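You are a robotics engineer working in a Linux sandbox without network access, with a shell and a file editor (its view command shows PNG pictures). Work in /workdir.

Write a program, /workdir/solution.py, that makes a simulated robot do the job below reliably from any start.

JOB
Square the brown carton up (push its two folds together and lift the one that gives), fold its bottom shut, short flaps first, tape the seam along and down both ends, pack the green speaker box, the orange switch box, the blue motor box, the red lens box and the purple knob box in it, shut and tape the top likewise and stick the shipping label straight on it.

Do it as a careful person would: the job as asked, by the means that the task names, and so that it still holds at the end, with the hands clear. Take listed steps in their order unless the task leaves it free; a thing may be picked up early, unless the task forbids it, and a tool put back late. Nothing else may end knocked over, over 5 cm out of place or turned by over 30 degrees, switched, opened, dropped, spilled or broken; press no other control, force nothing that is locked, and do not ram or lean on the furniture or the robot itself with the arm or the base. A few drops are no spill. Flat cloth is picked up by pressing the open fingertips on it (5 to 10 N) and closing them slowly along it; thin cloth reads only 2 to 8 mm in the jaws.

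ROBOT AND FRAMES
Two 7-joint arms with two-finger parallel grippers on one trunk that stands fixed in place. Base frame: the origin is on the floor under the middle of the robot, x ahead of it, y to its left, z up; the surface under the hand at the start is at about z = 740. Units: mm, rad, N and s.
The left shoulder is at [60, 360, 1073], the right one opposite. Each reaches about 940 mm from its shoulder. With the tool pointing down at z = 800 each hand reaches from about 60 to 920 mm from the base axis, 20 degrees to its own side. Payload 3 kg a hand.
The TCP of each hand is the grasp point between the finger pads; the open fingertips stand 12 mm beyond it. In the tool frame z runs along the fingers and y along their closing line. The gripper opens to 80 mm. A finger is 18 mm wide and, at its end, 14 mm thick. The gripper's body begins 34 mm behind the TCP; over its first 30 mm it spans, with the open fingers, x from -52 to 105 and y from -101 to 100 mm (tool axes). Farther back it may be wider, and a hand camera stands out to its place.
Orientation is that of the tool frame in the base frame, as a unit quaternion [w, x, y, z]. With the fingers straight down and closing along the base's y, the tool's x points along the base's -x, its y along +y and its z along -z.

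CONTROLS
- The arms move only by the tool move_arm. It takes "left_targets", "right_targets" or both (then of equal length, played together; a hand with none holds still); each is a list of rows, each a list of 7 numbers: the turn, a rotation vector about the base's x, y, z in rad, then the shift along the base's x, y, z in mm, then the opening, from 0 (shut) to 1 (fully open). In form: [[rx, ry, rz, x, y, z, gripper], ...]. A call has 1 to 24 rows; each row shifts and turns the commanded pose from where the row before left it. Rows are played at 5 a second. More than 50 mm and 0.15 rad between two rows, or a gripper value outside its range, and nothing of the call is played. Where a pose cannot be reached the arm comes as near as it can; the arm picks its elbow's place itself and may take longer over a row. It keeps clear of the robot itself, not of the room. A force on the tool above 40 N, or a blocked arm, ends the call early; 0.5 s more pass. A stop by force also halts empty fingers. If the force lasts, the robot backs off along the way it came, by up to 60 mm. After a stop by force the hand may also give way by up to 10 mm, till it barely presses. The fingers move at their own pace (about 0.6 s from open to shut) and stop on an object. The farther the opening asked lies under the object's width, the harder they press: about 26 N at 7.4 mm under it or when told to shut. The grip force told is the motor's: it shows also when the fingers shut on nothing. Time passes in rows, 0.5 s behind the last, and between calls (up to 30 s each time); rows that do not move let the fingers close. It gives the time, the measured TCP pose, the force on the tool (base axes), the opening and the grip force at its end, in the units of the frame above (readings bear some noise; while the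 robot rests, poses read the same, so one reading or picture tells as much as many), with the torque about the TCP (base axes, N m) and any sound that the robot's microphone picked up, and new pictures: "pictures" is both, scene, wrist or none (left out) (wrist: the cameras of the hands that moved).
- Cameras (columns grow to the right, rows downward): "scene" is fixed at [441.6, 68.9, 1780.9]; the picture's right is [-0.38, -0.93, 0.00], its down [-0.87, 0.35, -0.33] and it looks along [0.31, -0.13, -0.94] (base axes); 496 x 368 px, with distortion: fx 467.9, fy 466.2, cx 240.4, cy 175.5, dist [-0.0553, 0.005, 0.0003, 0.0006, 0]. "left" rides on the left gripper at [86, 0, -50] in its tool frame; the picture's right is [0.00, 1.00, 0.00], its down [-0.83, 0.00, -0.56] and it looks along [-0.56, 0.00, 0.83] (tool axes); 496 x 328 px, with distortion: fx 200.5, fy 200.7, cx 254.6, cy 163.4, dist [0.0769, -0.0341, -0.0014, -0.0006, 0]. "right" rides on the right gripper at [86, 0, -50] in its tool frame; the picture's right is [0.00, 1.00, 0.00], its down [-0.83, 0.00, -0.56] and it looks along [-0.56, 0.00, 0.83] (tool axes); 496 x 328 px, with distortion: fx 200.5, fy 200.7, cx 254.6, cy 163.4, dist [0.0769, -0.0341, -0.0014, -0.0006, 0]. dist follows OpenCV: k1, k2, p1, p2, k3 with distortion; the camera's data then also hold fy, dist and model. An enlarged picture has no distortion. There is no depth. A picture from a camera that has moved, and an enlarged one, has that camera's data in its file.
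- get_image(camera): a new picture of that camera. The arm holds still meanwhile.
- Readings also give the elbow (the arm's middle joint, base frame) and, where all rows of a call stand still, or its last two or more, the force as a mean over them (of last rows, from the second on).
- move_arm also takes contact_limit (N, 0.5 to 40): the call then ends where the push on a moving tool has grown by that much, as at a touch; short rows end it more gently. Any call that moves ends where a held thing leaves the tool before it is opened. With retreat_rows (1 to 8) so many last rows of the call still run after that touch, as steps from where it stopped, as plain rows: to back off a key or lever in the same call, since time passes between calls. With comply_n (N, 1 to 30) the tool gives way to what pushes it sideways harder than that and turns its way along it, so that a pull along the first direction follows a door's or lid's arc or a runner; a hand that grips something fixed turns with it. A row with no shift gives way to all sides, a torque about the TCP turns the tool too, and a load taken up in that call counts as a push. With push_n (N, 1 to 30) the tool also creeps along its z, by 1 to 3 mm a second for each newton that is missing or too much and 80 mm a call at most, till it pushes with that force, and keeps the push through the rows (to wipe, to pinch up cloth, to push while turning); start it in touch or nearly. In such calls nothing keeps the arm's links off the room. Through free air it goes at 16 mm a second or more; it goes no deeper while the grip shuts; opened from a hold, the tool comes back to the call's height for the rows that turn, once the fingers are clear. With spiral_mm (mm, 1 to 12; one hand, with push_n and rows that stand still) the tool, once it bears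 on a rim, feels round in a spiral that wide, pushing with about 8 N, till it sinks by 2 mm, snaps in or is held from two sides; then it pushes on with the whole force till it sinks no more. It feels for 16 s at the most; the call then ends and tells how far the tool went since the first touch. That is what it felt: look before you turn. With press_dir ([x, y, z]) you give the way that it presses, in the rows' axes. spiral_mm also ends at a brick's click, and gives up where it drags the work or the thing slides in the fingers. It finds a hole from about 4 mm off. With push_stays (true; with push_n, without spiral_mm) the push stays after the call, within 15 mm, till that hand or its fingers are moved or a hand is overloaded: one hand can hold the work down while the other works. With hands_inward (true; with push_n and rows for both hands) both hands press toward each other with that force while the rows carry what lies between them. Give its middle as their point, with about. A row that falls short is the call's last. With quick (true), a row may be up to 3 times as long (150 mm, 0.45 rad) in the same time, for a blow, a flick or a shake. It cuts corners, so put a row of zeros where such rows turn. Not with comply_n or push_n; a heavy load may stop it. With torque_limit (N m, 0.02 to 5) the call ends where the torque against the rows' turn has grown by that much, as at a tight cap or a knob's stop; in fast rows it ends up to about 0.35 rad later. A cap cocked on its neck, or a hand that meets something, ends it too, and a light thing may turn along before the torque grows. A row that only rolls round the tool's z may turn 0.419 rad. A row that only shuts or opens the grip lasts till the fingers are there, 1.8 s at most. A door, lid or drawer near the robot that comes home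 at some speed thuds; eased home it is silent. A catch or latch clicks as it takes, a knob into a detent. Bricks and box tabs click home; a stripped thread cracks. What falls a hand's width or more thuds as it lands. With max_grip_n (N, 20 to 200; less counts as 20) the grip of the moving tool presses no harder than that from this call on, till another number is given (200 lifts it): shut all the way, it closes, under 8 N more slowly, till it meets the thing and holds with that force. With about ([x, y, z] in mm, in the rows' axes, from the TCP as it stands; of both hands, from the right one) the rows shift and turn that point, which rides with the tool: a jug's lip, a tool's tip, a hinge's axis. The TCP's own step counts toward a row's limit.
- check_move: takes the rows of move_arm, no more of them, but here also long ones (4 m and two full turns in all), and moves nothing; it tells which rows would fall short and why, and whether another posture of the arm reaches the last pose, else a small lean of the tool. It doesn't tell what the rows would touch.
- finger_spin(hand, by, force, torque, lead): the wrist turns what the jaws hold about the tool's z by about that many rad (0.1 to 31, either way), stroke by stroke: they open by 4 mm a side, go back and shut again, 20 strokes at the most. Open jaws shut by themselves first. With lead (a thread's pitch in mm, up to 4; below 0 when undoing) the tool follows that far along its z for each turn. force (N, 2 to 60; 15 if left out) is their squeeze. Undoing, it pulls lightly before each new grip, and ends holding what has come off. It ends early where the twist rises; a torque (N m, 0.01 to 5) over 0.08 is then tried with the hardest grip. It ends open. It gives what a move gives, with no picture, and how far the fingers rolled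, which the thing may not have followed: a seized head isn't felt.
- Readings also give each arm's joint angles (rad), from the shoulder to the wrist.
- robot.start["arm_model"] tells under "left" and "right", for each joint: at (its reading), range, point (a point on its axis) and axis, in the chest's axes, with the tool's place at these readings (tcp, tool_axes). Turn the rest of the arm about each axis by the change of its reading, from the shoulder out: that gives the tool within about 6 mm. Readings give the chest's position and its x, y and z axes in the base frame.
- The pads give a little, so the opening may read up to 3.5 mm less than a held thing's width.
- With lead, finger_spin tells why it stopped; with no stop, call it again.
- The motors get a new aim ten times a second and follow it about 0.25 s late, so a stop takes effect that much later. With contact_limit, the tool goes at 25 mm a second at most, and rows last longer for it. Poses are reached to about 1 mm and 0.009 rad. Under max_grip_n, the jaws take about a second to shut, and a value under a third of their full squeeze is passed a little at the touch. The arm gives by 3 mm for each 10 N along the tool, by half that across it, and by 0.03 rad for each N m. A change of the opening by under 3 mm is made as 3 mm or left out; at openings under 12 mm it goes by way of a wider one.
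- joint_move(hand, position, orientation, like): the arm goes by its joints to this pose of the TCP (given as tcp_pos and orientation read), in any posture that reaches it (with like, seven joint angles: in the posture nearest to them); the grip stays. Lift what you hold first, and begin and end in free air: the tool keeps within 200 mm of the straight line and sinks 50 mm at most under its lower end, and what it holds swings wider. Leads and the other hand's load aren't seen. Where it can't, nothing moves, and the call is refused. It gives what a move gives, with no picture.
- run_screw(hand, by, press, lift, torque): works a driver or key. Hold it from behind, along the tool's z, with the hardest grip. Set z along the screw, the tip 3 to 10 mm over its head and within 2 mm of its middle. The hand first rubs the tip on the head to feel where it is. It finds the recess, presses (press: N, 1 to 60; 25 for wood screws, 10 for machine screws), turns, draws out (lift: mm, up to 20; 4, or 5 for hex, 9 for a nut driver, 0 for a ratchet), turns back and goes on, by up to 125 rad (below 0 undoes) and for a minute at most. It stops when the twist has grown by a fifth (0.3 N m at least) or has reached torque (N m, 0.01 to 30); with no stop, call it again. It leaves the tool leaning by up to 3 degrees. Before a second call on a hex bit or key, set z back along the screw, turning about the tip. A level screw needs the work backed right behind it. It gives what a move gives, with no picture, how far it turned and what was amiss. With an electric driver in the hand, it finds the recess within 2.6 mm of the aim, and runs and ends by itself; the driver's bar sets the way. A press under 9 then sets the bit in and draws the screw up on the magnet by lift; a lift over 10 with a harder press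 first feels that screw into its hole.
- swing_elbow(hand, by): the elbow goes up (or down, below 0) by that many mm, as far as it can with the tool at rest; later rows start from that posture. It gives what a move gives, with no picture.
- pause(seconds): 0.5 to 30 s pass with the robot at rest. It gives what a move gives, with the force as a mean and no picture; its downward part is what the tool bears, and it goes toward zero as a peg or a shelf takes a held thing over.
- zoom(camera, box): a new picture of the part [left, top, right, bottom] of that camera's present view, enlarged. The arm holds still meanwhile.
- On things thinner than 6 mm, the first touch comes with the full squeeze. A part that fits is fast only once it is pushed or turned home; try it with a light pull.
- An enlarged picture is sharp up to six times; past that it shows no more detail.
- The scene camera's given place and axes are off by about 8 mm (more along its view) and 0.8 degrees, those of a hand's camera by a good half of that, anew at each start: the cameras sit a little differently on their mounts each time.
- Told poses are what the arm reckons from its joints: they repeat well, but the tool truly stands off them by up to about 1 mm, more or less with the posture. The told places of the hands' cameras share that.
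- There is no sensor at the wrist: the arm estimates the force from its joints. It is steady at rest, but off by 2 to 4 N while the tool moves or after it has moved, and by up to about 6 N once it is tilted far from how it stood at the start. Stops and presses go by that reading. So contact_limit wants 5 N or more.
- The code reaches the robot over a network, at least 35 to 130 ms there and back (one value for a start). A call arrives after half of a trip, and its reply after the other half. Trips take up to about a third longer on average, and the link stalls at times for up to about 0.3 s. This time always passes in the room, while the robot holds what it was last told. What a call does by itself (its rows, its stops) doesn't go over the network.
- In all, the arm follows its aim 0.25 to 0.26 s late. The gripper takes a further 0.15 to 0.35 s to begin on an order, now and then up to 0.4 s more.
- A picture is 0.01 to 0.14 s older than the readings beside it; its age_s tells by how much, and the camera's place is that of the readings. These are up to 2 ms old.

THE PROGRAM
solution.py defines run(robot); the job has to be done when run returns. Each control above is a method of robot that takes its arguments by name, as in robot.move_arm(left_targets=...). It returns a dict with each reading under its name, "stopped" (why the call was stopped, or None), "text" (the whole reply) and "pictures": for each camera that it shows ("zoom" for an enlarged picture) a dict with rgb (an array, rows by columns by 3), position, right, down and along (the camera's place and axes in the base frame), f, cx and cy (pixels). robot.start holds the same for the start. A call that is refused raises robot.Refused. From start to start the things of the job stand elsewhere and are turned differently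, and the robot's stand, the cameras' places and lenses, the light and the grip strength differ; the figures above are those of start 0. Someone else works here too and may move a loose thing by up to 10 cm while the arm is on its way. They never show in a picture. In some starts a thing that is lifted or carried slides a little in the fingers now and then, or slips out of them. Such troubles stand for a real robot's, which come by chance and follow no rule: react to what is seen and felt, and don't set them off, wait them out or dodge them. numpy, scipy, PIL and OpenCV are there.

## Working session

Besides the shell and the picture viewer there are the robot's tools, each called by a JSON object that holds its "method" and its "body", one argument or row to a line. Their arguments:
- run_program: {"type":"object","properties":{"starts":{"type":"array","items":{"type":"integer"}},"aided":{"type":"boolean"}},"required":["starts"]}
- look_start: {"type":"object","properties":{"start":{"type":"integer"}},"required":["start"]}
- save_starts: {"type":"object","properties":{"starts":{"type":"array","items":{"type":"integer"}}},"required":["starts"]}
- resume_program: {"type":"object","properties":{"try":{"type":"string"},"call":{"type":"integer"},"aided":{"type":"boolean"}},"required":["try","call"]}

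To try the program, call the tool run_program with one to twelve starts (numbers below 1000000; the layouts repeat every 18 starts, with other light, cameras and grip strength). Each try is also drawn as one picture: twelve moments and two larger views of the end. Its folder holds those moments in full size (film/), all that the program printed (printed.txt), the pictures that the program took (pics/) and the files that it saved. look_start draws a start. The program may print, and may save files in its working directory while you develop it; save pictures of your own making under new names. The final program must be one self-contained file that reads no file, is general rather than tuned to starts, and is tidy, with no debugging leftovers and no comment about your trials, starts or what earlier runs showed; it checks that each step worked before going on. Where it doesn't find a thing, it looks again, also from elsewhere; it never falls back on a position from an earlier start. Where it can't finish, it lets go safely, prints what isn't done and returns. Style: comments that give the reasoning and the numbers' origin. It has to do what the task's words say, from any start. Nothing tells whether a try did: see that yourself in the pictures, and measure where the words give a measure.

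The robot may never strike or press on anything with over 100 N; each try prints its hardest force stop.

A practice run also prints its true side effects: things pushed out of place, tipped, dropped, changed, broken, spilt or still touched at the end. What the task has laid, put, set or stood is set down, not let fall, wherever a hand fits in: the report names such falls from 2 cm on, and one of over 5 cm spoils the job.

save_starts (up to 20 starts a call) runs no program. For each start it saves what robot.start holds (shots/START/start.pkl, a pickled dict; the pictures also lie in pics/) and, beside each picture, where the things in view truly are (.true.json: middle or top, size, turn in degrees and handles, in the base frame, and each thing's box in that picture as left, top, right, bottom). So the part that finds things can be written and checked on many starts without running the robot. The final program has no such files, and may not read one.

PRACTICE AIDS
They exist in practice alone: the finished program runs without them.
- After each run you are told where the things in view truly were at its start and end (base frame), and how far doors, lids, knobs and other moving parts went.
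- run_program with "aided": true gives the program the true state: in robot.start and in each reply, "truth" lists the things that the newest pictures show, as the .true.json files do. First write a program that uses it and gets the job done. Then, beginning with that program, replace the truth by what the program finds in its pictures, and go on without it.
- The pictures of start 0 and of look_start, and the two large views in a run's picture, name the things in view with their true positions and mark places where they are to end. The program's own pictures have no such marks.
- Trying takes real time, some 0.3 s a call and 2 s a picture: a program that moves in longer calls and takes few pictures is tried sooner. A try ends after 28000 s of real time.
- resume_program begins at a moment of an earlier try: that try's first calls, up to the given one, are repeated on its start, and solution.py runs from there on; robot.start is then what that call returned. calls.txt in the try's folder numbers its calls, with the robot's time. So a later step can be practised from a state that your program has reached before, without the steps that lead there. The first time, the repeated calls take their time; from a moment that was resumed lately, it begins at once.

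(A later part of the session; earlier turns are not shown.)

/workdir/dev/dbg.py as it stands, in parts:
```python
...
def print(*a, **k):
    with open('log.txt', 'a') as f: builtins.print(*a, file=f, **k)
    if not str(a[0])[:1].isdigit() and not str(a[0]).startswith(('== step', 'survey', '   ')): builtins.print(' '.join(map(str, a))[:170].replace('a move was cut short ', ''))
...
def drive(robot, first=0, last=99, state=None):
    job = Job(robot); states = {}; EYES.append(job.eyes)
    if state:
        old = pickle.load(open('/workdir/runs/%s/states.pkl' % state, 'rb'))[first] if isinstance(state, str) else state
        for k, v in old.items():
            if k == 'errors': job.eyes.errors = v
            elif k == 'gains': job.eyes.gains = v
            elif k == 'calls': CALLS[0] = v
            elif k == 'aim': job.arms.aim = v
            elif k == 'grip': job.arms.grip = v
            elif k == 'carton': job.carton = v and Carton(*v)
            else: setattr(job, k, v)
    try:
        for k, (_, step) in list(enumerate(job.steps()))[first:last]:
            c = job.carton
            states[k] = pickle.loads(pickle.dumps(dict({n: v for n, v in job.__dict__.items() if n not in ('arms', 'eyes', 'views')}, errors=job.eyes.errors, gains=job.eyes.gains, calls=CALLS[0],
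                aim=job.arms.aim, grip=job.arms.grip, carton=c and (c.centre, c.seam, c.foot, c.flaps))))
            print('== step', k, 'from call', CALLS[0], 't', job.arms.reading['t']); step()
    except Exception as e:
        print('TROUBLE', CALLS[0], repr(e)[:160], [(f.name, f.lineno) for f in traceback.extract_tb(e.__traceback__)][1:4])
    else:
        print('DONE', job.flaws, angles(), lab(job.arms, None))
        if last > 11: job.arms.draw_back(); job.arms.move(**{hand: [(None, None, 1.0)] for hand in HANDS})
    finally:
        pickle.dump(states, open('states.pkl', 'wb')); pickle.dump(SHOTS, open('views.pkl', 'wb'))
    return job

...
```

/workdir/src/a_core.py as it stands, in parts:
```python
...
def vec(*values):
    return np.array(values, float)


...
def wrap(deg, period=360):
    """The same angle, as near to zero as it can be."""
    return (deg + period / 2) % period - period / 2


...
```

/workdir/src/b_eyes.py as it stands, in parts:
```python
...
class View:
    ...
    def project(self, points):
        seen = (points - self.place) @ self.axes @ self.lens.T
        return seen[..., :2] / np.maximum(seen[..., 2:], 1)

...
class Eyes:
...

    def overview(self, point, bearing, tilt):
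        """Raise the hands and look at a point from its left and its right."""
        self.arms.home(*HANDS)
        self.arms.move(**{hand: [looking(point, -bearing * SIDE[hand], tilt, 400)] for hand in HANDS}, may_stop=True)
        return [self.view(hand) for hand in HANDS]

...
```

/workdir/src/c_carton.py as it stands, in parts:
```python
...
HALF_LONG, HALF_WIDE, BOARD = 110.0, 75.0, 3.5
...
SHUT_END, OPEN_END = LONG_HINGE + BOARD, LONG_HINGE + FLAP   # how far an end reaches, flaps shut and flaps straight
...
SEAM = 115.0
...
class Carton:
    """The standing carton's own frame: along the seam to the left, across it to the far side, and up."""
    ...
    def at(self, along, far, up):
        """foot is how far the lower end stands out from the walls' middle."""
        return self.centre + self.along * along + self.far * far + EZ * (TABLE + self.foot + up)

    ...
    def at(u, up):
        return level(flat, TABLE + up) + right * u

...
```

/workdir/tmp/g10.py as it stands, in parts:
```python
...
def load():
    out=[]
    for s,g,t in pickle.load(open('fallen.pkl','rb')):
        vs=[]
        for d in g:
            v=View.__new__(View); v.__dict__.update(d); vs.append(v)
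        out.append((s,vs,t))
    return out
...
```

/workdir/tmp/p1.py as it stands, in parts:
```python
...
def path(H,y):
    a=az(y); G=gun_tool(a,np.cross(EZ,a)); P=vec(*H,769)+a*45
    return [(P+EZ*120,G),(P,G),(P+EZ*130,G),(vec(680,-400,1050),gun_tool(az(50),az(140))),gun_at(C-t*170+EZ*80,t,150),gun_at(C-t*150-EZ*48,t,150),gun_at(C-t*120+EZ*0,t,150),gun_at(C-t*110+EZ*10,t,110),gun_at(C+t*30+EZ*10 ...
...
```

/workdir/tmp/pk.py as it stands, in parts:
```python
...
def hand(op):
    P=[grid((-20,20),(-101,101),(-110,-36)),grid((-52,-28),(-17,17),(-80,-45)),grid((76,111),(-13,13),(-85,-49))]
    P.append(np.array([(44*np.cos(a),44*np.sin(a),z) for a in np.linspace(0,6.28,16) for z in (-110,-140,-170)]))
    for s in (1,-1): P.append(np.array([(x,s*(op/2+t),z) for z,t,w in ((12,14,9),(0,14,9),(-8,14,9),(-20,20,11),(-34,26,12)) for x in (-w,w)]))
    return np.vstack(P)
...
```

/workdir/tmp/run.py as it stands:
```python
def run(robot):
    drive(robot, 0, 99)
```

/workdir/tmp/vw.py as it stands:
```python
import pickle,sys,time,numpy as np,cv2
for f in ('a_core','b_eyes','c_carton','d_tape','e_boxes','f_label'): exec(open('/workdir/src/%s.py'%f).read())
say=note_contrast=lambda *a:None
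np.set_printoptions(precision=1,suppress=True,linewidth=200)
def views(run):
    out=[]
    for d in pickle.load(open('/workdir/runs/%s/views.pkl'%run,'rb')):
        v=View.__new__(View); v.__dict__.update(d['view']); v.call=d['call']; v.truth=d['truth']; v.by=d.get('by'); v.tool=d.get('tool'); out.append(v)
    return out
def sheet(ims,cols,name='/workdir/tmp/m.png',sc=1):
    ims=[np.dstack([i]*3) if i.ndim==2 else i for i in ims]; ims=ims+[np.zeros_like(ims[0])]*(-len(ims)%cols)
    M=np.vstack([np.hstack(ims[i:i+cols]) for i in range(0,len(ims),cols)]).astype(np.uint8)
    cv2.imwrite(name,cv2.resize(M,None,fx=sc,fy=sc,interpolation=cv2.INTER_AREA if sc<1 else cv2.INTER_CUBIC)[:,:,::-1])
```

View /workdir/tmp/m1.png

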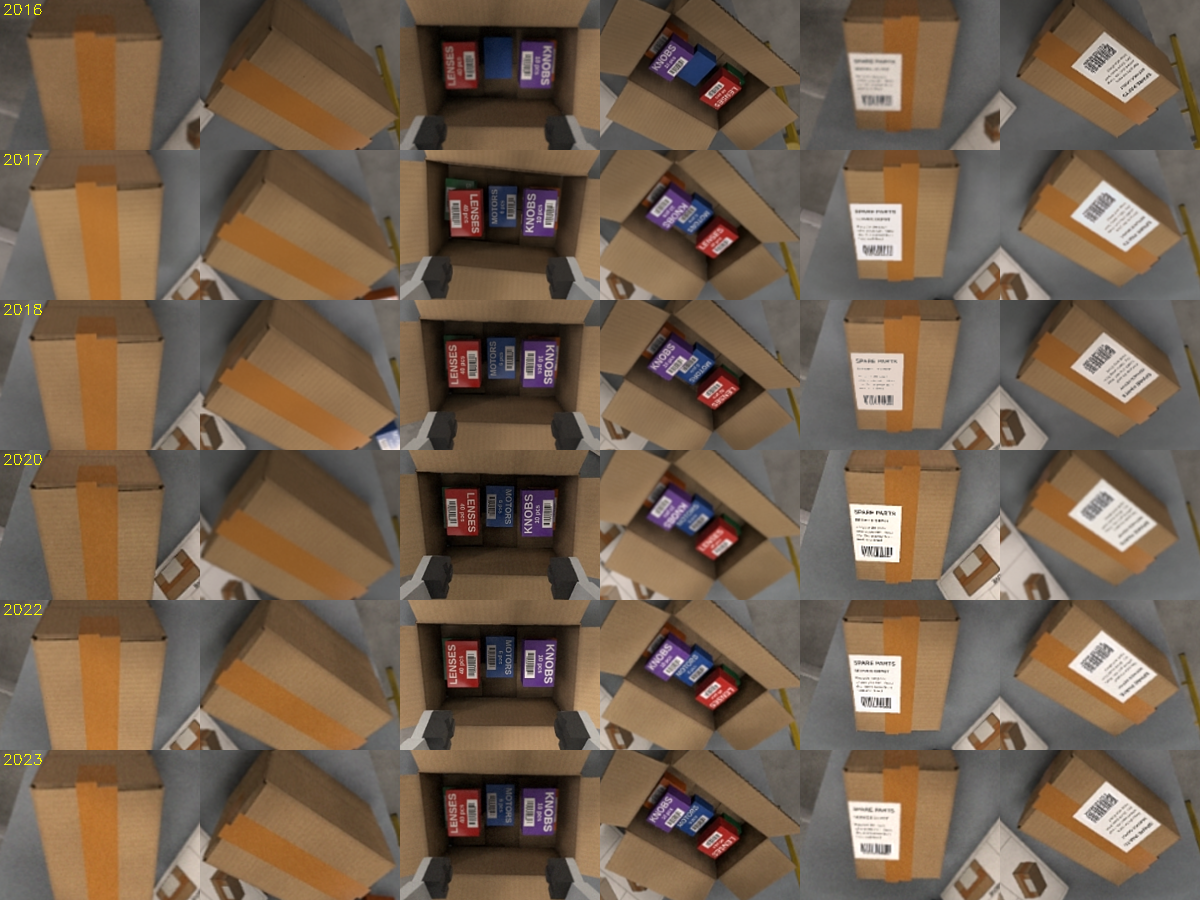

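View /workdir/tmp/m2.png

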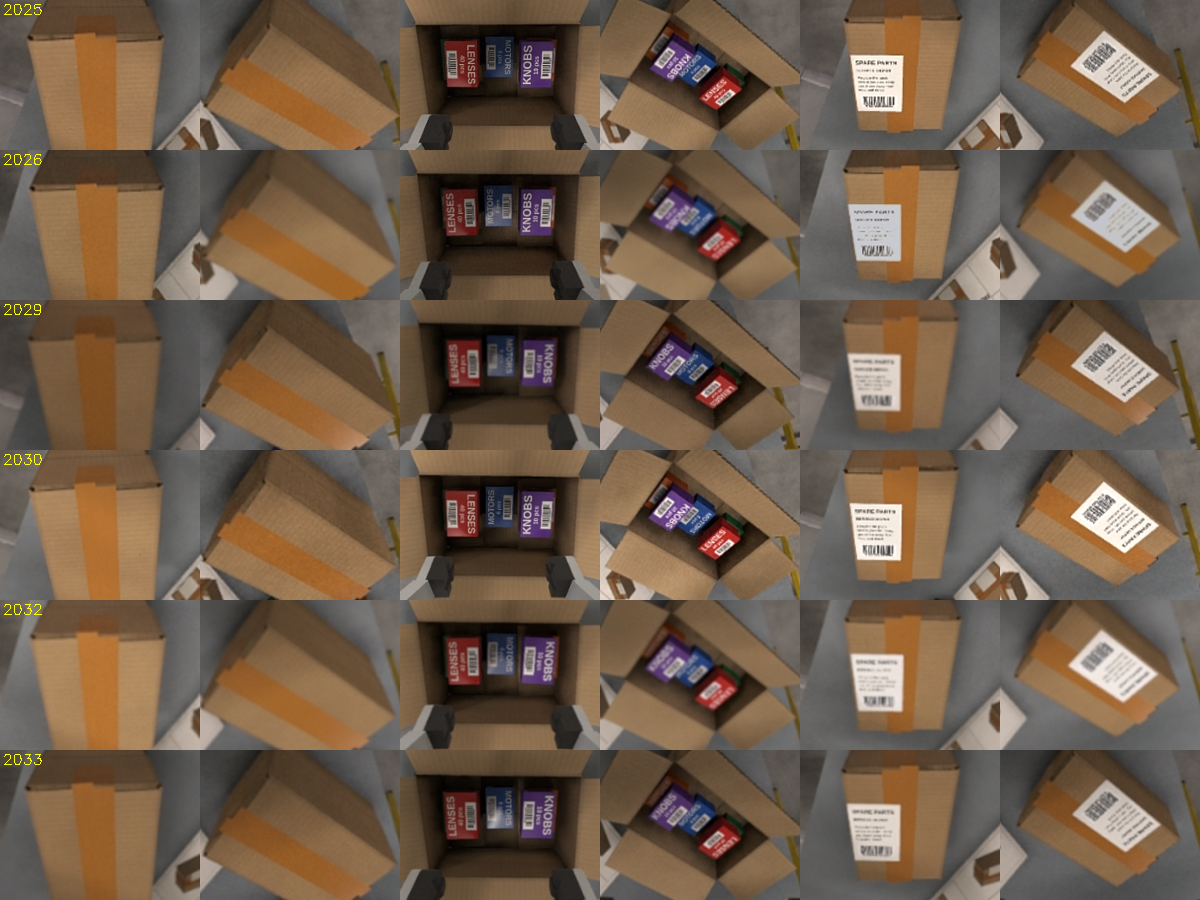

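```bash
cd /workdir && grep -v -E "^      (left|right)| press | -?[0-9]+ L \[| held | glance | see | search |sq[0-9]" runs/074_start2017/log.txt | sed -E 's/L \[[^]]*\] R \[[^]]*\]//' | cut -c1-150 | sed -n 3,170p
```

```text
== step 1 from call 17 t 11.5
23 purple   [795.7 165.1  -8.5] None [0. 0. 0.]
38 blue   [826.3 324.7 -61.1] None [-164.2   44.     0. ]
   ! 41 stopped in row 5 (left hand): the force on the tool changed by as much as was asked; the commanded pose now li []
42 dragging  
44 dragged  
49 moved   red [648.4 317.  -58.7] None
49 blue   [680.5 367.  127.5] None [  -0. -200.    0.]
   ! 52 stopped in row 6 (left hand): the force on the tool changed by as much as was asked; the commanded pose now li []
53 dragging  
   ! 54 stopped in row 11 (left hand): the force on the tool passed its limit at 40 N (the readings are from after the []
54 dragged  
61 moved   red [639.8 295.5 119.4] None
61 blue   [681.3 329.5 -57.3] None [-12.9  48.3   0. ]
   ! 64 stopped in row 6 (left hand): the force on the tool changed by as much as was asked; the commanded pose now li []
65 dragging  
   ! 66 stopped in row 10 (left hand): the force on the tool changed by as much as was asked; the commanded pose now l []
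66 dragged  
71 blue   [670.5 369.  -58.5] None [-19.3   5.2   0. ]
   ! 80 stopped in row 9 (left hand): the force on the tool changed by as much as was asked; the commanded pose now li []
86 red   [641.4 295.5 -60.7] None [ 0. 80.  0.]
   ! 89 stopped in row 6 (left hand): the force on the tool changed by as much as was asked; the commanded pose now li []
90 dragging  
   ! 91 stopped in row 10 (left hand): the force on the tool passed its limit at 40 N (the readings are from after the []
91 dragged  
96 red   [642.6 326.4 -60.4] None [ 0. 50.  0.]
   ! 99 stopped in row 6 (left hand): the force on the tool changed by as much as was asked; the commanded pose now li []
100 dragging  
   ! 101 stopped in row 8 (left hand): the force on the tool passed its limit at 40 N (the readings are from after the  []
101 dragged  
106 red   [643.4 348.8 -60. ] None [ -0. -65.   0.]
   ! 109 stopped in row 6 (left hand): the force on the tool changed by as much as was asked; the commanded pose now li []
110 dragging  
   ! 111 stopped in row 6 (left hand): the force on the tool passed its limit at 40 N (the readings are from after the  []
111 dragged  
116 red   [644.1 336.  -61.3] None [ -0. -50.   0.]
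   ! 121 stopped in row 2 (left hand): the force on the tool changed by as much as was asked; the commanded pose now li []
Drawing back: a move was cut short (stopped in row 2 (left hand): the force on the tool changed by as much as was asked; the commanded pose now lies o
130 red   [644.6 336.3 -60.8] None [ -0. -50.   0.]
   ! 133 stopped in row 6 (left hand): the force on the tool changed by as much as was asked; the commanded pose now li []
134 dragging  
135 dragged  
140 red   [644.7 291.2 -62.3] None [16.8 62.8  0. ]
   ! 143 stopped in row 6 (left hand): the force on the tool changed by as much as was asked; the commanded pose now li []
144 dragging  
   ! 145 stopped in row 13 (left hand): the force on the tool passed its limit at 40 N (the readings are from after the []
145 dragged  
150 red   [661.4 342.6 -61.4] None [0. 0. 0.]
165 green   [618.4 201.8  93.8] None [0. 0. 0.]
== step 2 from call 176 t 311.0
190 pressed  
191 slid  
== step 3 from call 225 t 418.2
229 pinched   3.1
231 stood   3.1
== step 4 from call 240 t 443.9
243 shorts   
255 longs   
== step 5 from call 263 t 511.1
274 gun   [ 585.5 -490.3   10.7] 1.0 None [ 1.14  0.78 -1.54  2.21  1.41  1.04  1.61]
277 gun gripped   22.0 [ 0.86  1.08 -1.04  2.13  1.95  0.83  1.5 ]
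296 fallen   3 [ 556.3 -493.5  768.3   17.5    0.1    0.9] 0.92 None
302 fallen gun gripped   22.0
304 slid  
314 fallen   3 [ 584.1 -490.3  768.2   11.1    0.     1.1] 0.92 None
329 tape [-1  1  2  3  3  3 24 20  8  0 15 13  0  0  0]
340 gun   [ 584.5 -490.9   11.4] 1.0 None [ 1.14  0.78 -1.54  2.21  1.41  1.04  1.61]
343 gun gripped   22.0 [ 0.85  1.06 -1.03  2.13  1.95  0.83  1.48]
362 fallen   3 [ 654.3 -452.7  766.5   77.6   -0.9    0.4] 0.90 None
368 fallen gun gripped   22.0
371 slid  
381 fallen   3 [ 587.1 -489.5  768.3   11.2   -0.     0.8] 0.91 None
396 tape [-2  2  2  3  3  3 22 20 22 16 16 15  0  1  0]
407 gun   [ 587.3 -490.3   11.6] 1.0 None [ 1.14  0.78 -1.54  2.21  1.41  1.04  1.61]
410 gun gripped   22.0 [ 0.85  1.08 -1.04  2.13  1.95  0.84  1.49]
415 in hand 0.94   
440 in hand 0.95   
454 lifted  heard: snap 
476 tape [31 27 26 26 26 27 26 26 26 26 27 27 26 25 25]
529 gun   [ 587.4 -490.1   11.6] 1.0 None [ 1.14  0.78 -1.54  2.21  1.41  1.04  1.61]
532 gun gripped   22.0 [ 0.85  1.06 -1.03  2.13  1.95  0.83  1.48]
551 fallen   3 [ 685.1 -434.5  766.2  101.1   -1.2    0.8] 0.90 None
557 fallen gun gripped   22.0
560 slid  
570 fallen   3 [ 586.3 -490.5  768.4   11.     0.2    0.6] 0.92 None
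585 tape [ 1  0  0  0  0  0  0  0  8 26 27 27  0  1  1]
596 gun   [ 586.8 -491.1   11.4] 1.0 None [ 1.14  0.78 -1.54  2.21  1.41  1.04  1.61]
599 gun gripped   22.0 [ 0.85  1.08 -1.04  2.13  1.95  0.84  1.49]
620 fallen   3 [ 795.3 -441.6  768.3  141.7  -21.2   89.9] 0.66 None
626 fallen gun gripped   53.9
632 toppled  
642 fallen   3 [ 541.9 -469.6  768.1   10.2    0.     0.3] 0.92 None
648 fallen gun gripped   22.0
650 slid  
660 fallen   3 [ 586.  -490.9  768.    10.6    0.1    0.8] 0.91 None
675 tape [ 0  0  0  0  0  0  0  0  9 26 27 26  1  1  1]
686 gun   [ 586.1 -491.5   11. ] 1.0 None [ 1.14  0.78 -1.54  2.21  1.41  1.04  1.61]
689 gun gripped   22.0 [ 0.85  1.08 -1.04  2.13  1.95  0.83  1.49]
694 in hand 0.95   
720 in hand 0.95   
734 lifted  heard: snap 
756 tape [31 26 26 26 26 26 26 26 26 26 26 26 26 25 13]
== step 6 from call 756 t 1317.2
774 tipped  
789 pinched   3.1
791 stood   3.1
== step 7 from call 801 t 1397.2
== step 8 from call 817 t 1437.4
822 green   [673.2 287.   24.8] None [0. 0. 0.]
832 down   [628.5  44.1 787.3] 49.7
836 packed   green True None
840 widened   72.1
847 orange   [561.9 313.7  -5.7] None [0. 0. 0.]
857 down   [674.1 -51.8 792.2] 49.7
861 packed   orange True None
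865 widened   72.1
872 blue   [803.8 376.8  24.8] None [0. 0. 0.]
882 down   [653.6   0.2 775.9] 49.7
886 packed   blue True None
890 red   [644.  377.3  26. ] None [0. 0. 0.]
900 down   [627.4  45.5 819.7] 48.6
904 packed   red True None
908 purple   [785.2 238.1  25.6] None [0. 0. 0.]
918 down   [672.4 -48.3 820.1] 48.6
922 packed   purple True None
== step 9 from call 930 t 1614.4
933 shorts   
945 hold   
947 near   
950 longs   
== step 10 from call 960 t 1696.2
971 gun   [ 583.3 -493.2   11.2] 1.0 None [ 1.14  0.78 -1.54  2.21  1.41  1.04  1.61]
974 gun gripped   22.0 [ 0.85  1.07 -1.04  2.14  1.96  0.84  1.48]
993 fallen   3 [ 686.8 -448.8  765.6   91.2   -1.3    1.7] 0.91 None
999 fallen gun gripped   22.0
1002 slid  
1012 fallen   3 [ 585.6 -491.5  768.2   11.1    0.1    0.2] 0.90 None
1027 tape [ 0  0  2  2  2  1  5 37 39 32 20 35  3  3  3]
1038 gun   [ 586.1 -492.2   11.6] 1.0 None [ 1.14  0.78 -1.54  2.21  1.41  1.04  1.61]
1041 gun gripped   22.0 [ 0.84  1.07 -1.03  2.13  1.95  0.83  1.48]
1046 in hand 0.26   
1068 fallen   3 [ 616.6 -484.5  767.6   11.4   -0.2    0.7] 0.90 None
1074 fallen gun gripped   22.0
1076 slid  
1086 fallen   3 [ 585.  -491.   768.1   11.1    0.1    0.4] 0.92 None
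Drawing back: the tape gun has slid in the fingers
1101 tape [-1  0  1  1  1  1  8 39 39 30 24 30  2  2  2]
1112 gun   [ 585.6 -491.5   11.5] 1.0 None [ 1.14  0.78 -1.54  2.21  1.41  1.04  1.61]
1115 gun gripped   22.0 [ 0.85  1.06 -1.03  2.13  1.95  0.83  1.48]
1120 in hand 0.94   
1144 in hand 0.94   
1158 lifted  heard: snap 
1180 tape [32 26 25 26 26 26 26 26 26 26 26 26 22 21 21]
1233 gun   [ 585.6 -492.5   11.4] 1.0 None [ 1.14  0.78 -1.54  2.21  1.41  1.04  1.61]
1236 gun gripped   22.0 [ 0.85  1.08 -1.04  2.13  1.95  0.84  1.49]
1241 in hand 0.96   
1270 in hand 0.93   
1292 lifted   
   ! 1296 stopped in row 4 (right hand): the force on the tool passed its limit at 42 N (the readings are from after the []
   ! 1298 stopped in row 2 (right hand): the force on the tool changed by as much as was asked; the commanded pose now l []
1314 fallen   3 [ 755.5 -468.   767.3   98.5   -1.1    1.2] 0.87 None
1320 fallen gun gripped   22.0
1323 slid  
1333 fallen   3 [ 585.9 -490.   767.8   10.8   -0.1    0.5] 0.91 None
Drawing back: a move was cut short (stopped in row 4 (right hand): the force on the tool passed its limit at 42 N (the readings are from after the sto
1348 tape [ 1  0  0  0  0  0  0  0 13 27 27 26  3  2  4]
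1359 gun   [ 586.2 -490.9   11.1] 1.0 None [ 1.14  0.79 -1.54  2.21  1.41  1.04  1.61]
1362 gun gripped   22.0 [ 0.85  1.08 -1.04  2.13  1.95  0.84  1.49]
```

```bash
cd /workdir && awk '($1>=1215 && $1<=1300) || ($1=="!" && $2>=1215 && $2<=1300) || /^      (left|right)/' runs/074_start2017/log.txt | awk '/^12[0-9][0-9] /{p=1} p' | head -40 | cut -c1-220; echo; sed -n '/^1359/,$p' runs/074_start2017/log.txt | cut -c1-160 | head -24; grep -n -E "^(12[6-9][0-9]|1300)\b" runs/074_start2017/calls.txt | cut -c1-200 | tail -14
```

```text
1222 see L [ 0.1 -0.1  0.2] R [ 1.1  0.4 -0.9]  0 [635.4  -5.3 -65.9  90.3  66.8  88.2  89.3] 0.91 0.92 
1226 held L [-0.7  0.8  0.9] R [ 1.7  1.  -1.7]  
1227 glance L [-0.7  0.8  0.9] R [ 1.7  1.  -1.7]  [636.4  -9.1 114.3  81.9  90.   83.9  83. ] 0.89 
1233 gun L [ 0.2 -0.8  3.3] R [ 0.3  1.5 -1. ]  [ 585.6 -492.5   11.4] 1.0 None [ 1.14  0.78 -1.54  2.21  1.41  1.04  1.61]
1236 gun gripped L [-0.9 -1.   2.5] R [ 0.1 -0.4 -0.6]  22.0 [ 0.85  1.08 -1.04  2.13  1.95  0.84  1.49]
1241 in hand 0.96 L [-1.   0.2  2.5] R [-0.5  3.4 -6.9]  
1258 press 48 -16.0 L [-0.7  0.6  3. ] R [ 1.7 -1.  -5.6]  -3.166406227697138
1263 press 30 -16.0 L [-0.8  0.3  3.2] R [ 1.8 -1.5 -6.1]  -2.1912394070273304
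1268 press 10 -16.0 L [-0.5  0.5  2.3] R [ 1.7 -1.1 -5.6]  -2.525370774327676
1270 in hand 0.93 L [-0.7  0.6  2.5] R [-1.4  2.7 -6.2]  
1285 press -104 -14.5 L [-0.4  0.7  2.3] R [ 1.2 -3.2  5.8]  -5.8
1286 -84 L [-0.7 -0.3  3. ] R [ 1.5 -0.6 -3.4] 
1287 -64 L [-0.1  0.8  1.6] R [ 1.6 -1.4 -3.6] 
1288 -44 L [-0.4  0.2  2.1] R [ 0.1  2.1 -2.2] 
1289 -24 L [-0.8  0.4  2.7] R [-0.1  1.7 -2. ] 
1290 -4 L [-0.5  0.5  2.3] R [-0.6  2.  -1.9] 
1291 16 L [-0.8  0.6  2.8] R [ 0.   2.1 -1.5] 
1292 lifted L [-0.7  0.4  2.5] R [ 1.1  2.7 -6.1]  
   ! 1296 stopped in row 4 (right hand): the force on the tool passed its limit at 42 N (the readings are from after the []
      left [599.8  75.2 860.1] F [ 1.3 -0.3  1. ] T [-0.3  0.  -0.1] q 0.22 0.45 0.23 2.13 1.82 0.48 0.7
      right [ 660.8 -399.7  858.4] F [ 2.4 -1.   2.6] T [ 0.2  0.  -0.3] q 0.8 0.75 -1.04 2.13 1.72 1.06 -0.18
   ! 1298 stopped in row 2 (right hand): the force on the tool changed by as much as was asked; the commanded pose now l []
      left [583.6 109.7 901.5] F [-0.5  0.9 -1.2] T [-0.1 -0.2  0. ] q 0.17 0.29 0.22 2.26 1.72 0.52 0.79
      right [ 661.7 -402.5  857.7] F [ 1.8  2.4 -1.3] T [ 0.5 -0.2 -0.2] q 0.79 0.75 -1.02 2.13 1.74 1.05 -0.19

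1359 gun L [0.3 1.8 2.8] R [ 0.8  0.3 -2.2]  [ 586.2 -490.9   11.1] 1.0 None [ 1.14  0.79 -1.54  2.21  1.41  1.04  1.61]
1362 gun gripped L [1.  1.2 2.1] R [-0.7  1.6 -0.3]  22.0 [ 0.85  1.08 -1.04  2.13  1.95  0.84  1.49]
1367 in hand 0.95 L [1.1 1.3 2.6] R [-0.4  3.1 -6.1]  
1377 press 48 -5.5 L [1.  1.5 2.6] R [ 1.8 -1.1 -5.7] heard: rip -1.4204813850527136
1383 press 30 -7.0 L [0.7 1.5 2.9] R [ 2.6 -1.2 -5.6] heard: rip -3.088150607322157
1388 press 10 -7.0 L [0.8 1.5 2.9] R [ 2.6 -1.1 -4.8] heard: rip -2.8398793525426234
1390 in hand 0.94 L [1.  1.3 2.7] R [ 0.   4.1 -6.6]  
1398 press -104 -4.0 L [1.  1.2 2.5] R [-0.2  2.4  0.9] heard: rip -6.4
1399 -84 L [0.4 1.4 3.1] R [1.7 1.1 3.3] heard: rip
1400 -64 L [0.8 1.1 2.6] R [1.1 1.9 2.2] heard: rip
1401 -44 L [0.8 1.2 2.7] R [0.  0.2 3.5] heard: rip
1402 -24 L [1.4 1.  1.7] R [1.4 1.9 2.9] heard: rip
1403 -4 L [0.9 1.1 2.3] R [0.8 1.7 3.7] heard: rip
1404 16 L [0.6 1.3 3. ] R [0.1 1.5 3.5] heard: rip
1405 lifted L [0.8 1.7 2.7] R [ 0.1  2.2 -6. ] heard: snap 
1427 see L [ 0.7  0.2 -0.1] R [-0.3  0.8 -1.4]  0 [634.2  -2.4 114.8  90.   90.   84.9  82.6] 0.95 0.95 
1427 tape [31 26 25 26 26 26 26 26 26 26 26 26 22 21 20]
== step 11 from call 1427 t 2434.8
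1431 search L [-0.2 -0.4  0.6] R [-1.1  1.2 -2. ]  label (array([ 869.4, -294.7,    0.3]), 0.9882897186279297)
1431 label L [-0.2 -0.4  0.6] R [-1.1  1.2 -2. ]  [ 869.4 -294.7    0.3] 
1436 label bent L [-0.5 -1.5 -0.7] R [-1.4  3.  -2. ]  
1437 label pinched L [-0.7 -1.8 -0.4] R [ 0.9  2.  -1.3]  0.3 
1439 label lifted L [-2.8 -1.1  0.3] R [-0.6  3.  -1.8]  0.3 
1441 glance L [-0.2 -1.6 -1.3] R [ 0.6  2.5 -1.4]  [636.2  -1.7 114.9  90.   79.5  88.6  85.2] 0.97 
1287:1287 2209.6 s move_arm
1288:1288 2210.8 s move_arm
1289:1289 2211.9 s move_arm
1290:1290 2213.3 s move_arm
1291:1291 2214.4 s move_arm
1292:1292 2216.2 s move_arm
1293:1293 2216.9 s move_arm
1294:1294 2222.3 s move_arm
1295:1295 2223.7 s move_arm
1296:1296 2224.9 s move_arm
1297:1297 2226.5 s move_arm
1298:1298 2227.6 s move_arm
1299:1299 2229.8 s move_arm
1300:1300 2231.4 s move_arm
```

```bash
cd /workdir && python3 - <<'EOF'
import sys; sys.path.insert(0,'tmp')
from vw import *
V=views('074_start2017')
sel=[v for v in V if 1195<=v.call<=1350]
print([(v.call,v.hand[0]) for v in sel])
ims=[]
for v in sel[:16]:
    im=v.rgb.copy(); cv2.putText(im,'%d %s'%(v.call,v.hand),(5,25),0,0.8,(255,255,0),2); ims.append(im)
sheet(ims,4,sc=0.62)
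EOF
```

```text
[(1207, 'l'), (1208, 'r'), (1221, 'l'), (1222, 'r'), (1227, 'r'), (1233, 'r'), (1238, 'r'), (1241, 'r'), (1270, 'r'), (1310, 'r'), (1312, 'r'), (1314, 'r'), (1329, 'r'), (1331, 'r'), (1333, 'r'), (1341, 'r'), (1347, 'l'), (1348, 'r')]
```

View /workdir/tmp/m.png

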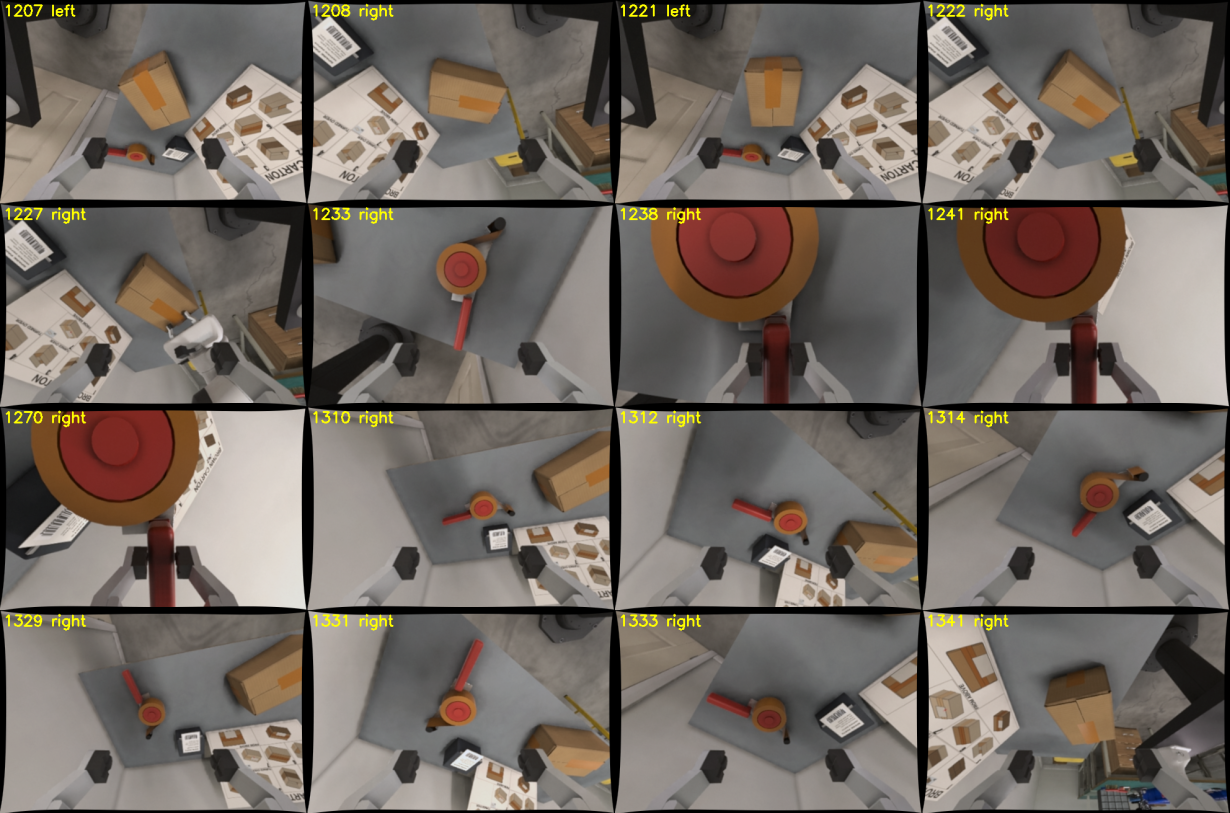

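```bash
cd /workdir && python3 - <<'EOF'
import glob,re,numpy as np
for f in sorted(glob.glob('runs/07[14]*/log.txt')):
    out=[];cur=None
    for l in open(f):
        m=re.match(r'(\d+) (held|gun gripped) L \[([^]]*)\]',l)
        if m and m[2]=='held': cur=[float(m[3].split()[2])]; out.append(cur)
        m=re.match(r'\d+ press (-?\d+) (\S+) .*',l)
        if m: cur.append(m[2]+('' if 'rip' in l else '!'))
    print(f[5:-8].replace('_start',' '),' | '.join('%.0fN '%c[0]+' '.join(x.replace('.0','') for x in c[1:]) for c in out if len(c)>1))
EOF
grep -E "^(1348|1222|1427) see" runs/074_start2017/log.txt | cut -c1-140
```

```text
071 1005 9N -8.5 -8.5 -8.5 -4 | 7N -16! -13 -11.5 -4 | 8N -8.5 -8.5 -8.5 -4 | 3N -8.5 -8.5 -8.5 | 4N -7 -7 -7 -5.5
071 1013 9N -7 -7 -8.5 -4 | 6N -16! -13 -11.5 -5.5! | 9N -5.5 -7 -5.5 -2.5 | 4N -5.5 -4 -5.5 -4
071 1020 9N -7 -7 -7 -4 | 6N -5.5 -7 -7 -2.5 | 8N -5.5 -5.5 -5.5 -2.5 | 4N -5.5 -5.5 -5.5 -4
071 1022 11N -5.5 -7 -7 -2.5 | 11N -16! -13 -11.5 -1 | 13N -4 -4 -4 -4 | 6N -2.5 -2.5 -4 -4
071 1024 10N -16! -13 -10 -2.5 | 7N -16! -13 -11.5 -1 | 9N -7 -7 -7 -2.5 | 6N -7 -5.5 -7 -4
071 1028 10N -16! -13 -10 -2.5 | 7N -16! -13 -11.5 -2.5 | 8N -7 -8.5 -7 -4 | 5N -2.5 -5.5 -5.5 -4
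071 1032 12N -7 -7 -8.5 -4 | 10N -7 -7 -8.5 -2.5 | 12N -5.5 -5.5 -5.5 -5.5 | 7N -4 -4 -4 -5.5
071 21 14N -7 -7 -7 -2.5 | 9N -10 -10 -10 -2.5 | 11N -7 -8.5 -8.5 -4 | 6N -5.5 -5.5 -5.5 -5.5
071 26 11N -7 -7 -7 -4 | 4N -5.5 -8.5 -5.5 -2.5 | 10N -7 -4 -8.5 -2.5 | 6N -4 -4 -4 -2.5
071 29 10N -7 -7 -8.5 -2.5 | 8N -16! -13 -13 -5.5! | 10N -7 -8.5 -8.5 -2.5 | 5N -5.5 -5.5 -7 -4
074 2016 10N -16! -13 -13 -10! | 4N -16! -13 -14.5 -7! | 8N -1 -5.5 -4 -4 | 2N -2.5 -4 -4 -4
074 2017 7N -16! -13 -10 -2.5 | 5N -16! -13 -11.5 -2.5 | 6N -7 -8.5 -8.5 -2.5 | 1N -16! -16! -16! -14.5! | 2N -5.5 -7 -7 -4
074 2018 14N -7 -8.5 -7 -4 | 11N -5.5 -5.5 -7 -2.5 | 13N -7 -8.5 -7 -5.5 | 10N -5.5 -4 -4 -5.5
074 2020 9N -16! -13 -11.5 -4 | 5N -16! -13 -13 -4 | 8N -7 -8.5 -8.5 -4 | 5N -7 -7 -7 -4
074 2022 11N -16! -13 -10 -7! | 8N -13! -10 -8.5 -2.5 | 11N -8.5 -8.5 -8.5 -1 | 6N -5.5 -5.5 -7 -2.5
074 2023 10N -5.5 -7 -7 -2.5 | 7N -16! -13 -10 -7! | 11N -5.5 -5.5 -5.5 -2.5 | 6N -4 -4 -4 -2.5
074 2025 10N -16! -13 -11.5 -5.5! | 6N -16! -16! -13 -5.5! | 8N -5.5 -5.5 -5.5 -4 | 3N -4 -4 -4 -4
074 2026 8N -7 -7 -7 -4 | 4N -7 -7 -8.5 -2.5 | 9N -7 -7 -7 -5.5 | 3N -5.5 -5.5 -5.5 -4
074 2029 12N -7 -7 -7 -4 | 8N -16! -13 -13 -8.5! | 9N -5.5 -5.5 -5.5 -4 | 6N -5.5 -5.5 -5.5 -4
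074 2030 7N -8.5 -8.5 -10 -5.5 | 6N -16! -13 -11.5 -4 | 8N -8.5 -8.5 -10 -5.5 | 2N -7 -7 -5.5 -4
074 2032 11N -8.5 -10 -7 -4 | 6N -16! -13 -11.5 -4 | 9N -7 -8.5 -7 -5.5 | 5N -5.5 -5.5 -7 -5.5
074 2033 12N -5.5 -5.5 -7 -4 | 8N -5.5 -7 -7 -2.5 | 11N -5.5 -5.5 -5.5 -4 | 6N -1 -4 -4 -4
1222 see L [ 0.1 -0.1  0.2] R [ 1.1  0.4 -0.9]  0 [635.4  -5.3 -65.9  90.3  66.8  88.2  89.3] 0.91 0.92 
1348 see L [-0.1 -1.6 -0.4] R [1.  0.9 0. ]  0 [633.6  -1.8 115.   71.7  81.3  84.4  87.1] 0.92 0.92 
1427 see L [ 0.7  0.2 -0.1] R [-0.3  0.8 -1.4]  0 [634.2  -2.4 114.8  90.   90.   84.9  82.6] 0.95 0.95 
```

```bash
cd /workdir && cat > tmp/tails.py <<'EOF'
import sys,re; sys.path.insert(0,'/workdir/tmp')
from vw import *
def tails(run):
    V=views(run); log=open('/workdir/runs/%s/log.txt'%run).read().split('\n'); st=pickle.load(open('/workdir/runs/%s/states.pkl'%run,'rb'))
    out=[]; presses=[]
    for i,l in enumerate(log):
        m=re.match(r'\d+ press (-?\d+) (\S+) .*',l)
        if m: presses.append(m[2].replace('.0','')+('' if 'rip' in l else '!'))
        m=re.match(r'(\d+) tape \[',l)
        if m and presses:
            c=int(m[1]); f=np.array(re.findall(r'\[([^]]*)\]',log[i-1])[2].split(),float)
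            v=[v for v in V if v.call<c and v.by and 'taped' in v.by and 'overview' not in v.by][-1]
            car=Carton(f,SEAM+wrap(f[2]-SEAM,180),OPEN_END if c<=st[6]['calls'] else SHUT_END)
            g=vec(*[[car.at(-HALF_LONG-BOARD,far,SHUT_END-d) for far in np.arange(-45,45,.8)] for d in np.arange(-10,100,.8)])
            px=v.project(g).astype(np.float32); im=cv2.remap(v.rgb,px[...,0],px[...,1],cv2.INTER_CUBIC)
            im=np.clip(im*1.6,0,255).astype(np.uint8)
            for d in range(0,100,20): cv2.line(im,(0,int((d+10)/.8)),(10,int((d+10)/.8)),(255,255,255))
            cv2.putText(im,run[9:],(30,118),0,.4,(255,255,0)); cv2.putText(im,' '.join(presses[:3]).replace('-',''),(2,132),0,.35,(255,255,0))
            out.append(im); presses=[]
    return out
ims=[]
for r in sys.argv[1:]: ims+=tails(r.split('/')[-1])[:4]
sheet(ims,12)
EOF
python3 tmp/tails.py runs/074_*
```

```text
(no output)
```

View /workdir/tmp/m.png

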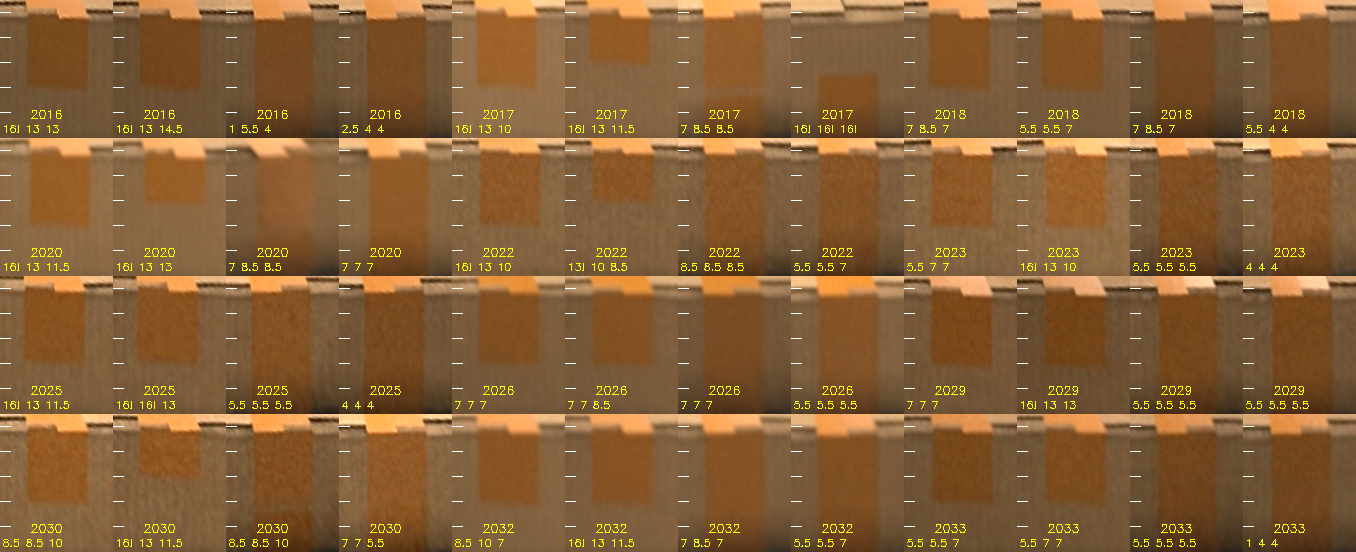

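```bash
cd /workdir; python3 - <<'EOF'
import glob,re,numpy as np
n=np.array([0.42,-0.906,0])
for s in (2016,2020,2022,2030,2026,2018):
    k=0
    for l in open('runs/074_start%d/log.txt'%s):
        m=re.match(r'(\d+) (held|in hand \S+|press \S+ \S+) L \[([^]]*)\] R \[([^]]*)\] (.*)',l)
        if m:
            if m[2]=='held': k+=1; print()
            if k>2: break
            L,R=(np.array(x.split(),float) for x in (m[3],m[4]))
            if m[2].startswith('in hand'): continue
            fr=m[5].split()[-1] if m[2].startswith('press') else 0
            print(s,m[1],m[2].ljust(16),'Lalong %.1f Lz %.1f'%(L@n,L[2]),'| Rn-free %.1f Rz %.1f'%(R@n-float(fr),R[2]) if fr else '', 'rip' if 'rip' in l else '')
EOF
```

```text
2016 242 held             Lalong 0.2 Lz 9.7  
2016 274 press 48 -16.0   Lalong -3.6 Lz 9.5 | Rn-free 9.3 Rz -1.2 
2016 277 press 30 -13.0   Lalong -2.6 Lz 9.4 | Rn-free 3.7 Rz -2.2 rip
2016 282 press 10 -13.0   Lalong -2.7 Lz 9.5 | Rn-free 4.4 Rz -2.6 rip
2016 296 press -104 -10.0 Lalong 0.6 Lz 5.0 | Rn-free 3.8 Rz 9.1 

2016 371 held             Lalong -0.1 Lz 4.3  
2016 403 press 48 -16.0   Lalong -3.0 Lz 6.0 | Rn-free 7.8 Rz -1.6 
2016 406 press 30 -13.0   Lalong -1.9 Lz 5.6 | Rn-free 4.5 Rz -3.3 rip
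2016 412 press 10 -14.5   Lalong -2.7 Lz 6.6 | Rn-free 5.3 Rz -3.2 rip
2016 424 press -104 -7.0  Lalong 1.2 Lz 5.0 | Rn-free 6.3 Rz 10.1 


2020 200 held             Lalong 1.8 Lz 8.8  
2020 232 press 48 -16.0   Lalong -0.4 Lz 8.6 | Rn-free 9.4 Rz -2.6 
2020 235 press 30 -13.0   Lalong 0.2 Lz 7.7 | Rn-free 4.0 Rz -3.5 rip
2020 239 press 10 -11.5   Lalong 1.1 Lz 7.1 | Rn-free 5.0 Rz -2.0 rip
2020 249 press -104 -4.0  Lalong 3.8 Lz 4.5 | Rn-free 3.1 Rz 1.7 rip

2020 324 held             Lalong 3.5 Lz 4.7  
2020 356 press 48 -16.0   Lalong 1.5 Lz 5.5 | Rn-free 8.9 Rz -4.0 
2020 359 press 30 -13.0   Lalong 3.0 Lz 5.2 | Rn-free 4.5 Rz -4.0 rip
2020 364 press 10 -13.0   Lalong 1.9 Lz 5.5 | Rn-free 5.5 Rz -3.0 rip
2020 374 press -104 -4.0  Lalong 4.0 Lz 4.1 | Rn-free 1.8 Rz -1.0 rip


2022 191 held             Lalong -0.5 Lz 11.0  
2022 223 press 48 -16.0   Lalong -3.4 Lz 11.2 | Rn-free 8.5 Rz -1.4 
2022 226 press 30 -13.0   Lalong -3.0 Lz 10.0 | Rn-free 2.6 Rz -2.5 rip
2022 229 press 10 -10.0   Lalong -2.2 Lz 9.8 | Rn-free 3.4 Rz -1.8 rip
2022 241 press -104 -7.0  Lalong -0.5 Lz 6.6 | Rn-free 0.9 Rz 8.1 

2022 316 held             Lalong -1.1 Lz 7.5  
2022 346 press 48 -13.0   Lalong -3.7 Lz 8.8 | Rn-free 10.2 Rz -2.6 
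2022 349 press 30 -10.0   Lalong -2.5 Lz 8.1 | Rn-free 4.4 Rz -3.2 rip
2022 353 press 10 -8.5    Lalong -2.1 Lz 7.8 | Rn-free 5.0 Rz -3.6 rip
2022 362 press -104 -2.5  Lalong 0.6 Lz 6.0 | Rn-free 2.2 Rz 5.3 rip


2030 224 held             Lalong 8.0 Lz 7.0  
2030 251 press 48 -8.5    Lalong 5.2 Lz 7.3 | Rn-free 6.7 Rz -0.8 rip
2030 256 press 30 -8.5    Lalong 4.9 Lz 7.4 | Rn-free 5.6 Rz 1.7 rip
2030 262 press 10 -10.0   Lalong 4.0 Lz 7.4 | Rn-free 4.8 Rz 0.0 rip
2030 273 press -104 -5.5  Lalong 5.2 Lz 4.2 | Rn-free 6.6 Rz 3.8 rip

2030 348 held             Lalong 4.7 Lz 6.5  
2030 380 press 48 -16.0   Lalong 2.5 Lz 6.7 | Rn-free 7.4 Rz 0.6 
2030 383 press 30 -13.0   Lalong 2.1 Lz 5.9 | Rn-free 6.7 Rz -0.8 rip
2030 387 press 10 -11.5   Lalong 3.0 Lz 5.7 | Rn-free 4.1 Rz 0.4 rip
2030 397 press -104 -4.0  Lalong 5.3 Lz 5.1 | Rn-free 4.4 Rz 4.1 rip


2026 202 held             Lalong -2.8 Lz 8.4  
2026 228 press 48 -7.0    Lalong -3.1 Lz 8.2 | Rn-free 5.1 Rz -4.2 rip
2026 233 press 30 -7.0    Lalong -3.4 Lz 8.3 | Rn-free 4.0 Rz -3.0 rip
2026 238 press 10 -7.0    Lalong -3.6 Lz 8.4 | Rn-free 4.3 Rz -2.4 rip
2026 248 press -104 -4.0  Lalong -1.3 Lz 5.7 | Rn-free 2.6 Rz 1.6 rip

2026 323 held             Lalong -0.7 Lz 4.2  
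2026 349 press 48 -7.0    Lalong -1.7 Lz 5.4 | Rn-free 4.1 Rz -2.5 rip
2026 354 press 30 -7.0    Lalong -2.1 Lz 5.7 | Rn-free 4.0 Rz -3.0 rip
2026 360 press 10 -8.5    Lalong -3.7 Lz 6.2 | Rn-free 5.0 Rz -3.8 rip
2026 369 press -104 -2.5  Lalong 0.1 Lz 4.7 | Rn-free 2.1 Rz 0.3 rip


2018 166 held             Lalong 1.1 Lz 14.0  
2018 192 press 48 -7.0    Lalong -0.2 Lz 12.9 | Rn-free 6.5 Rz -2.9 rip
2018 198 press 30 -8.5    Lalong -0.4 Lz 13.9 | Rn-free 5.5 Rz -2.9 rip
2018 202 press 10 -7.0    Lalong -0.6 Lz 13.2 | Rn-free 4.1 Rz -3.8 rip
2018 212 press -104 -4.0  Lalong 2.2 Lz 10.9 | Rn-free 7.9 Rz 3.7 rip

2018 286 held             Lalong 1.6 Lz 11.4  
2018 311 press 48 -5.5    Lalong 0.7 Lz 11.7 | Rn-free 3.5 Rz -4.2 rip
2018 316 press 30 -5.5    Lalong 0.6 Lz 11.8 | Rn-free 3.8 Rz -4.1 rip
2018 322 press 10 -7.0    Lalong -0.4 Lz 11.7 | Rn-free 5.2 Rz -3.6 rip
2018 331 press -104 -2.5  Lalong 1.5 Lz 10.9 | Rn-free 6.3 Rz -0.1 rip
```

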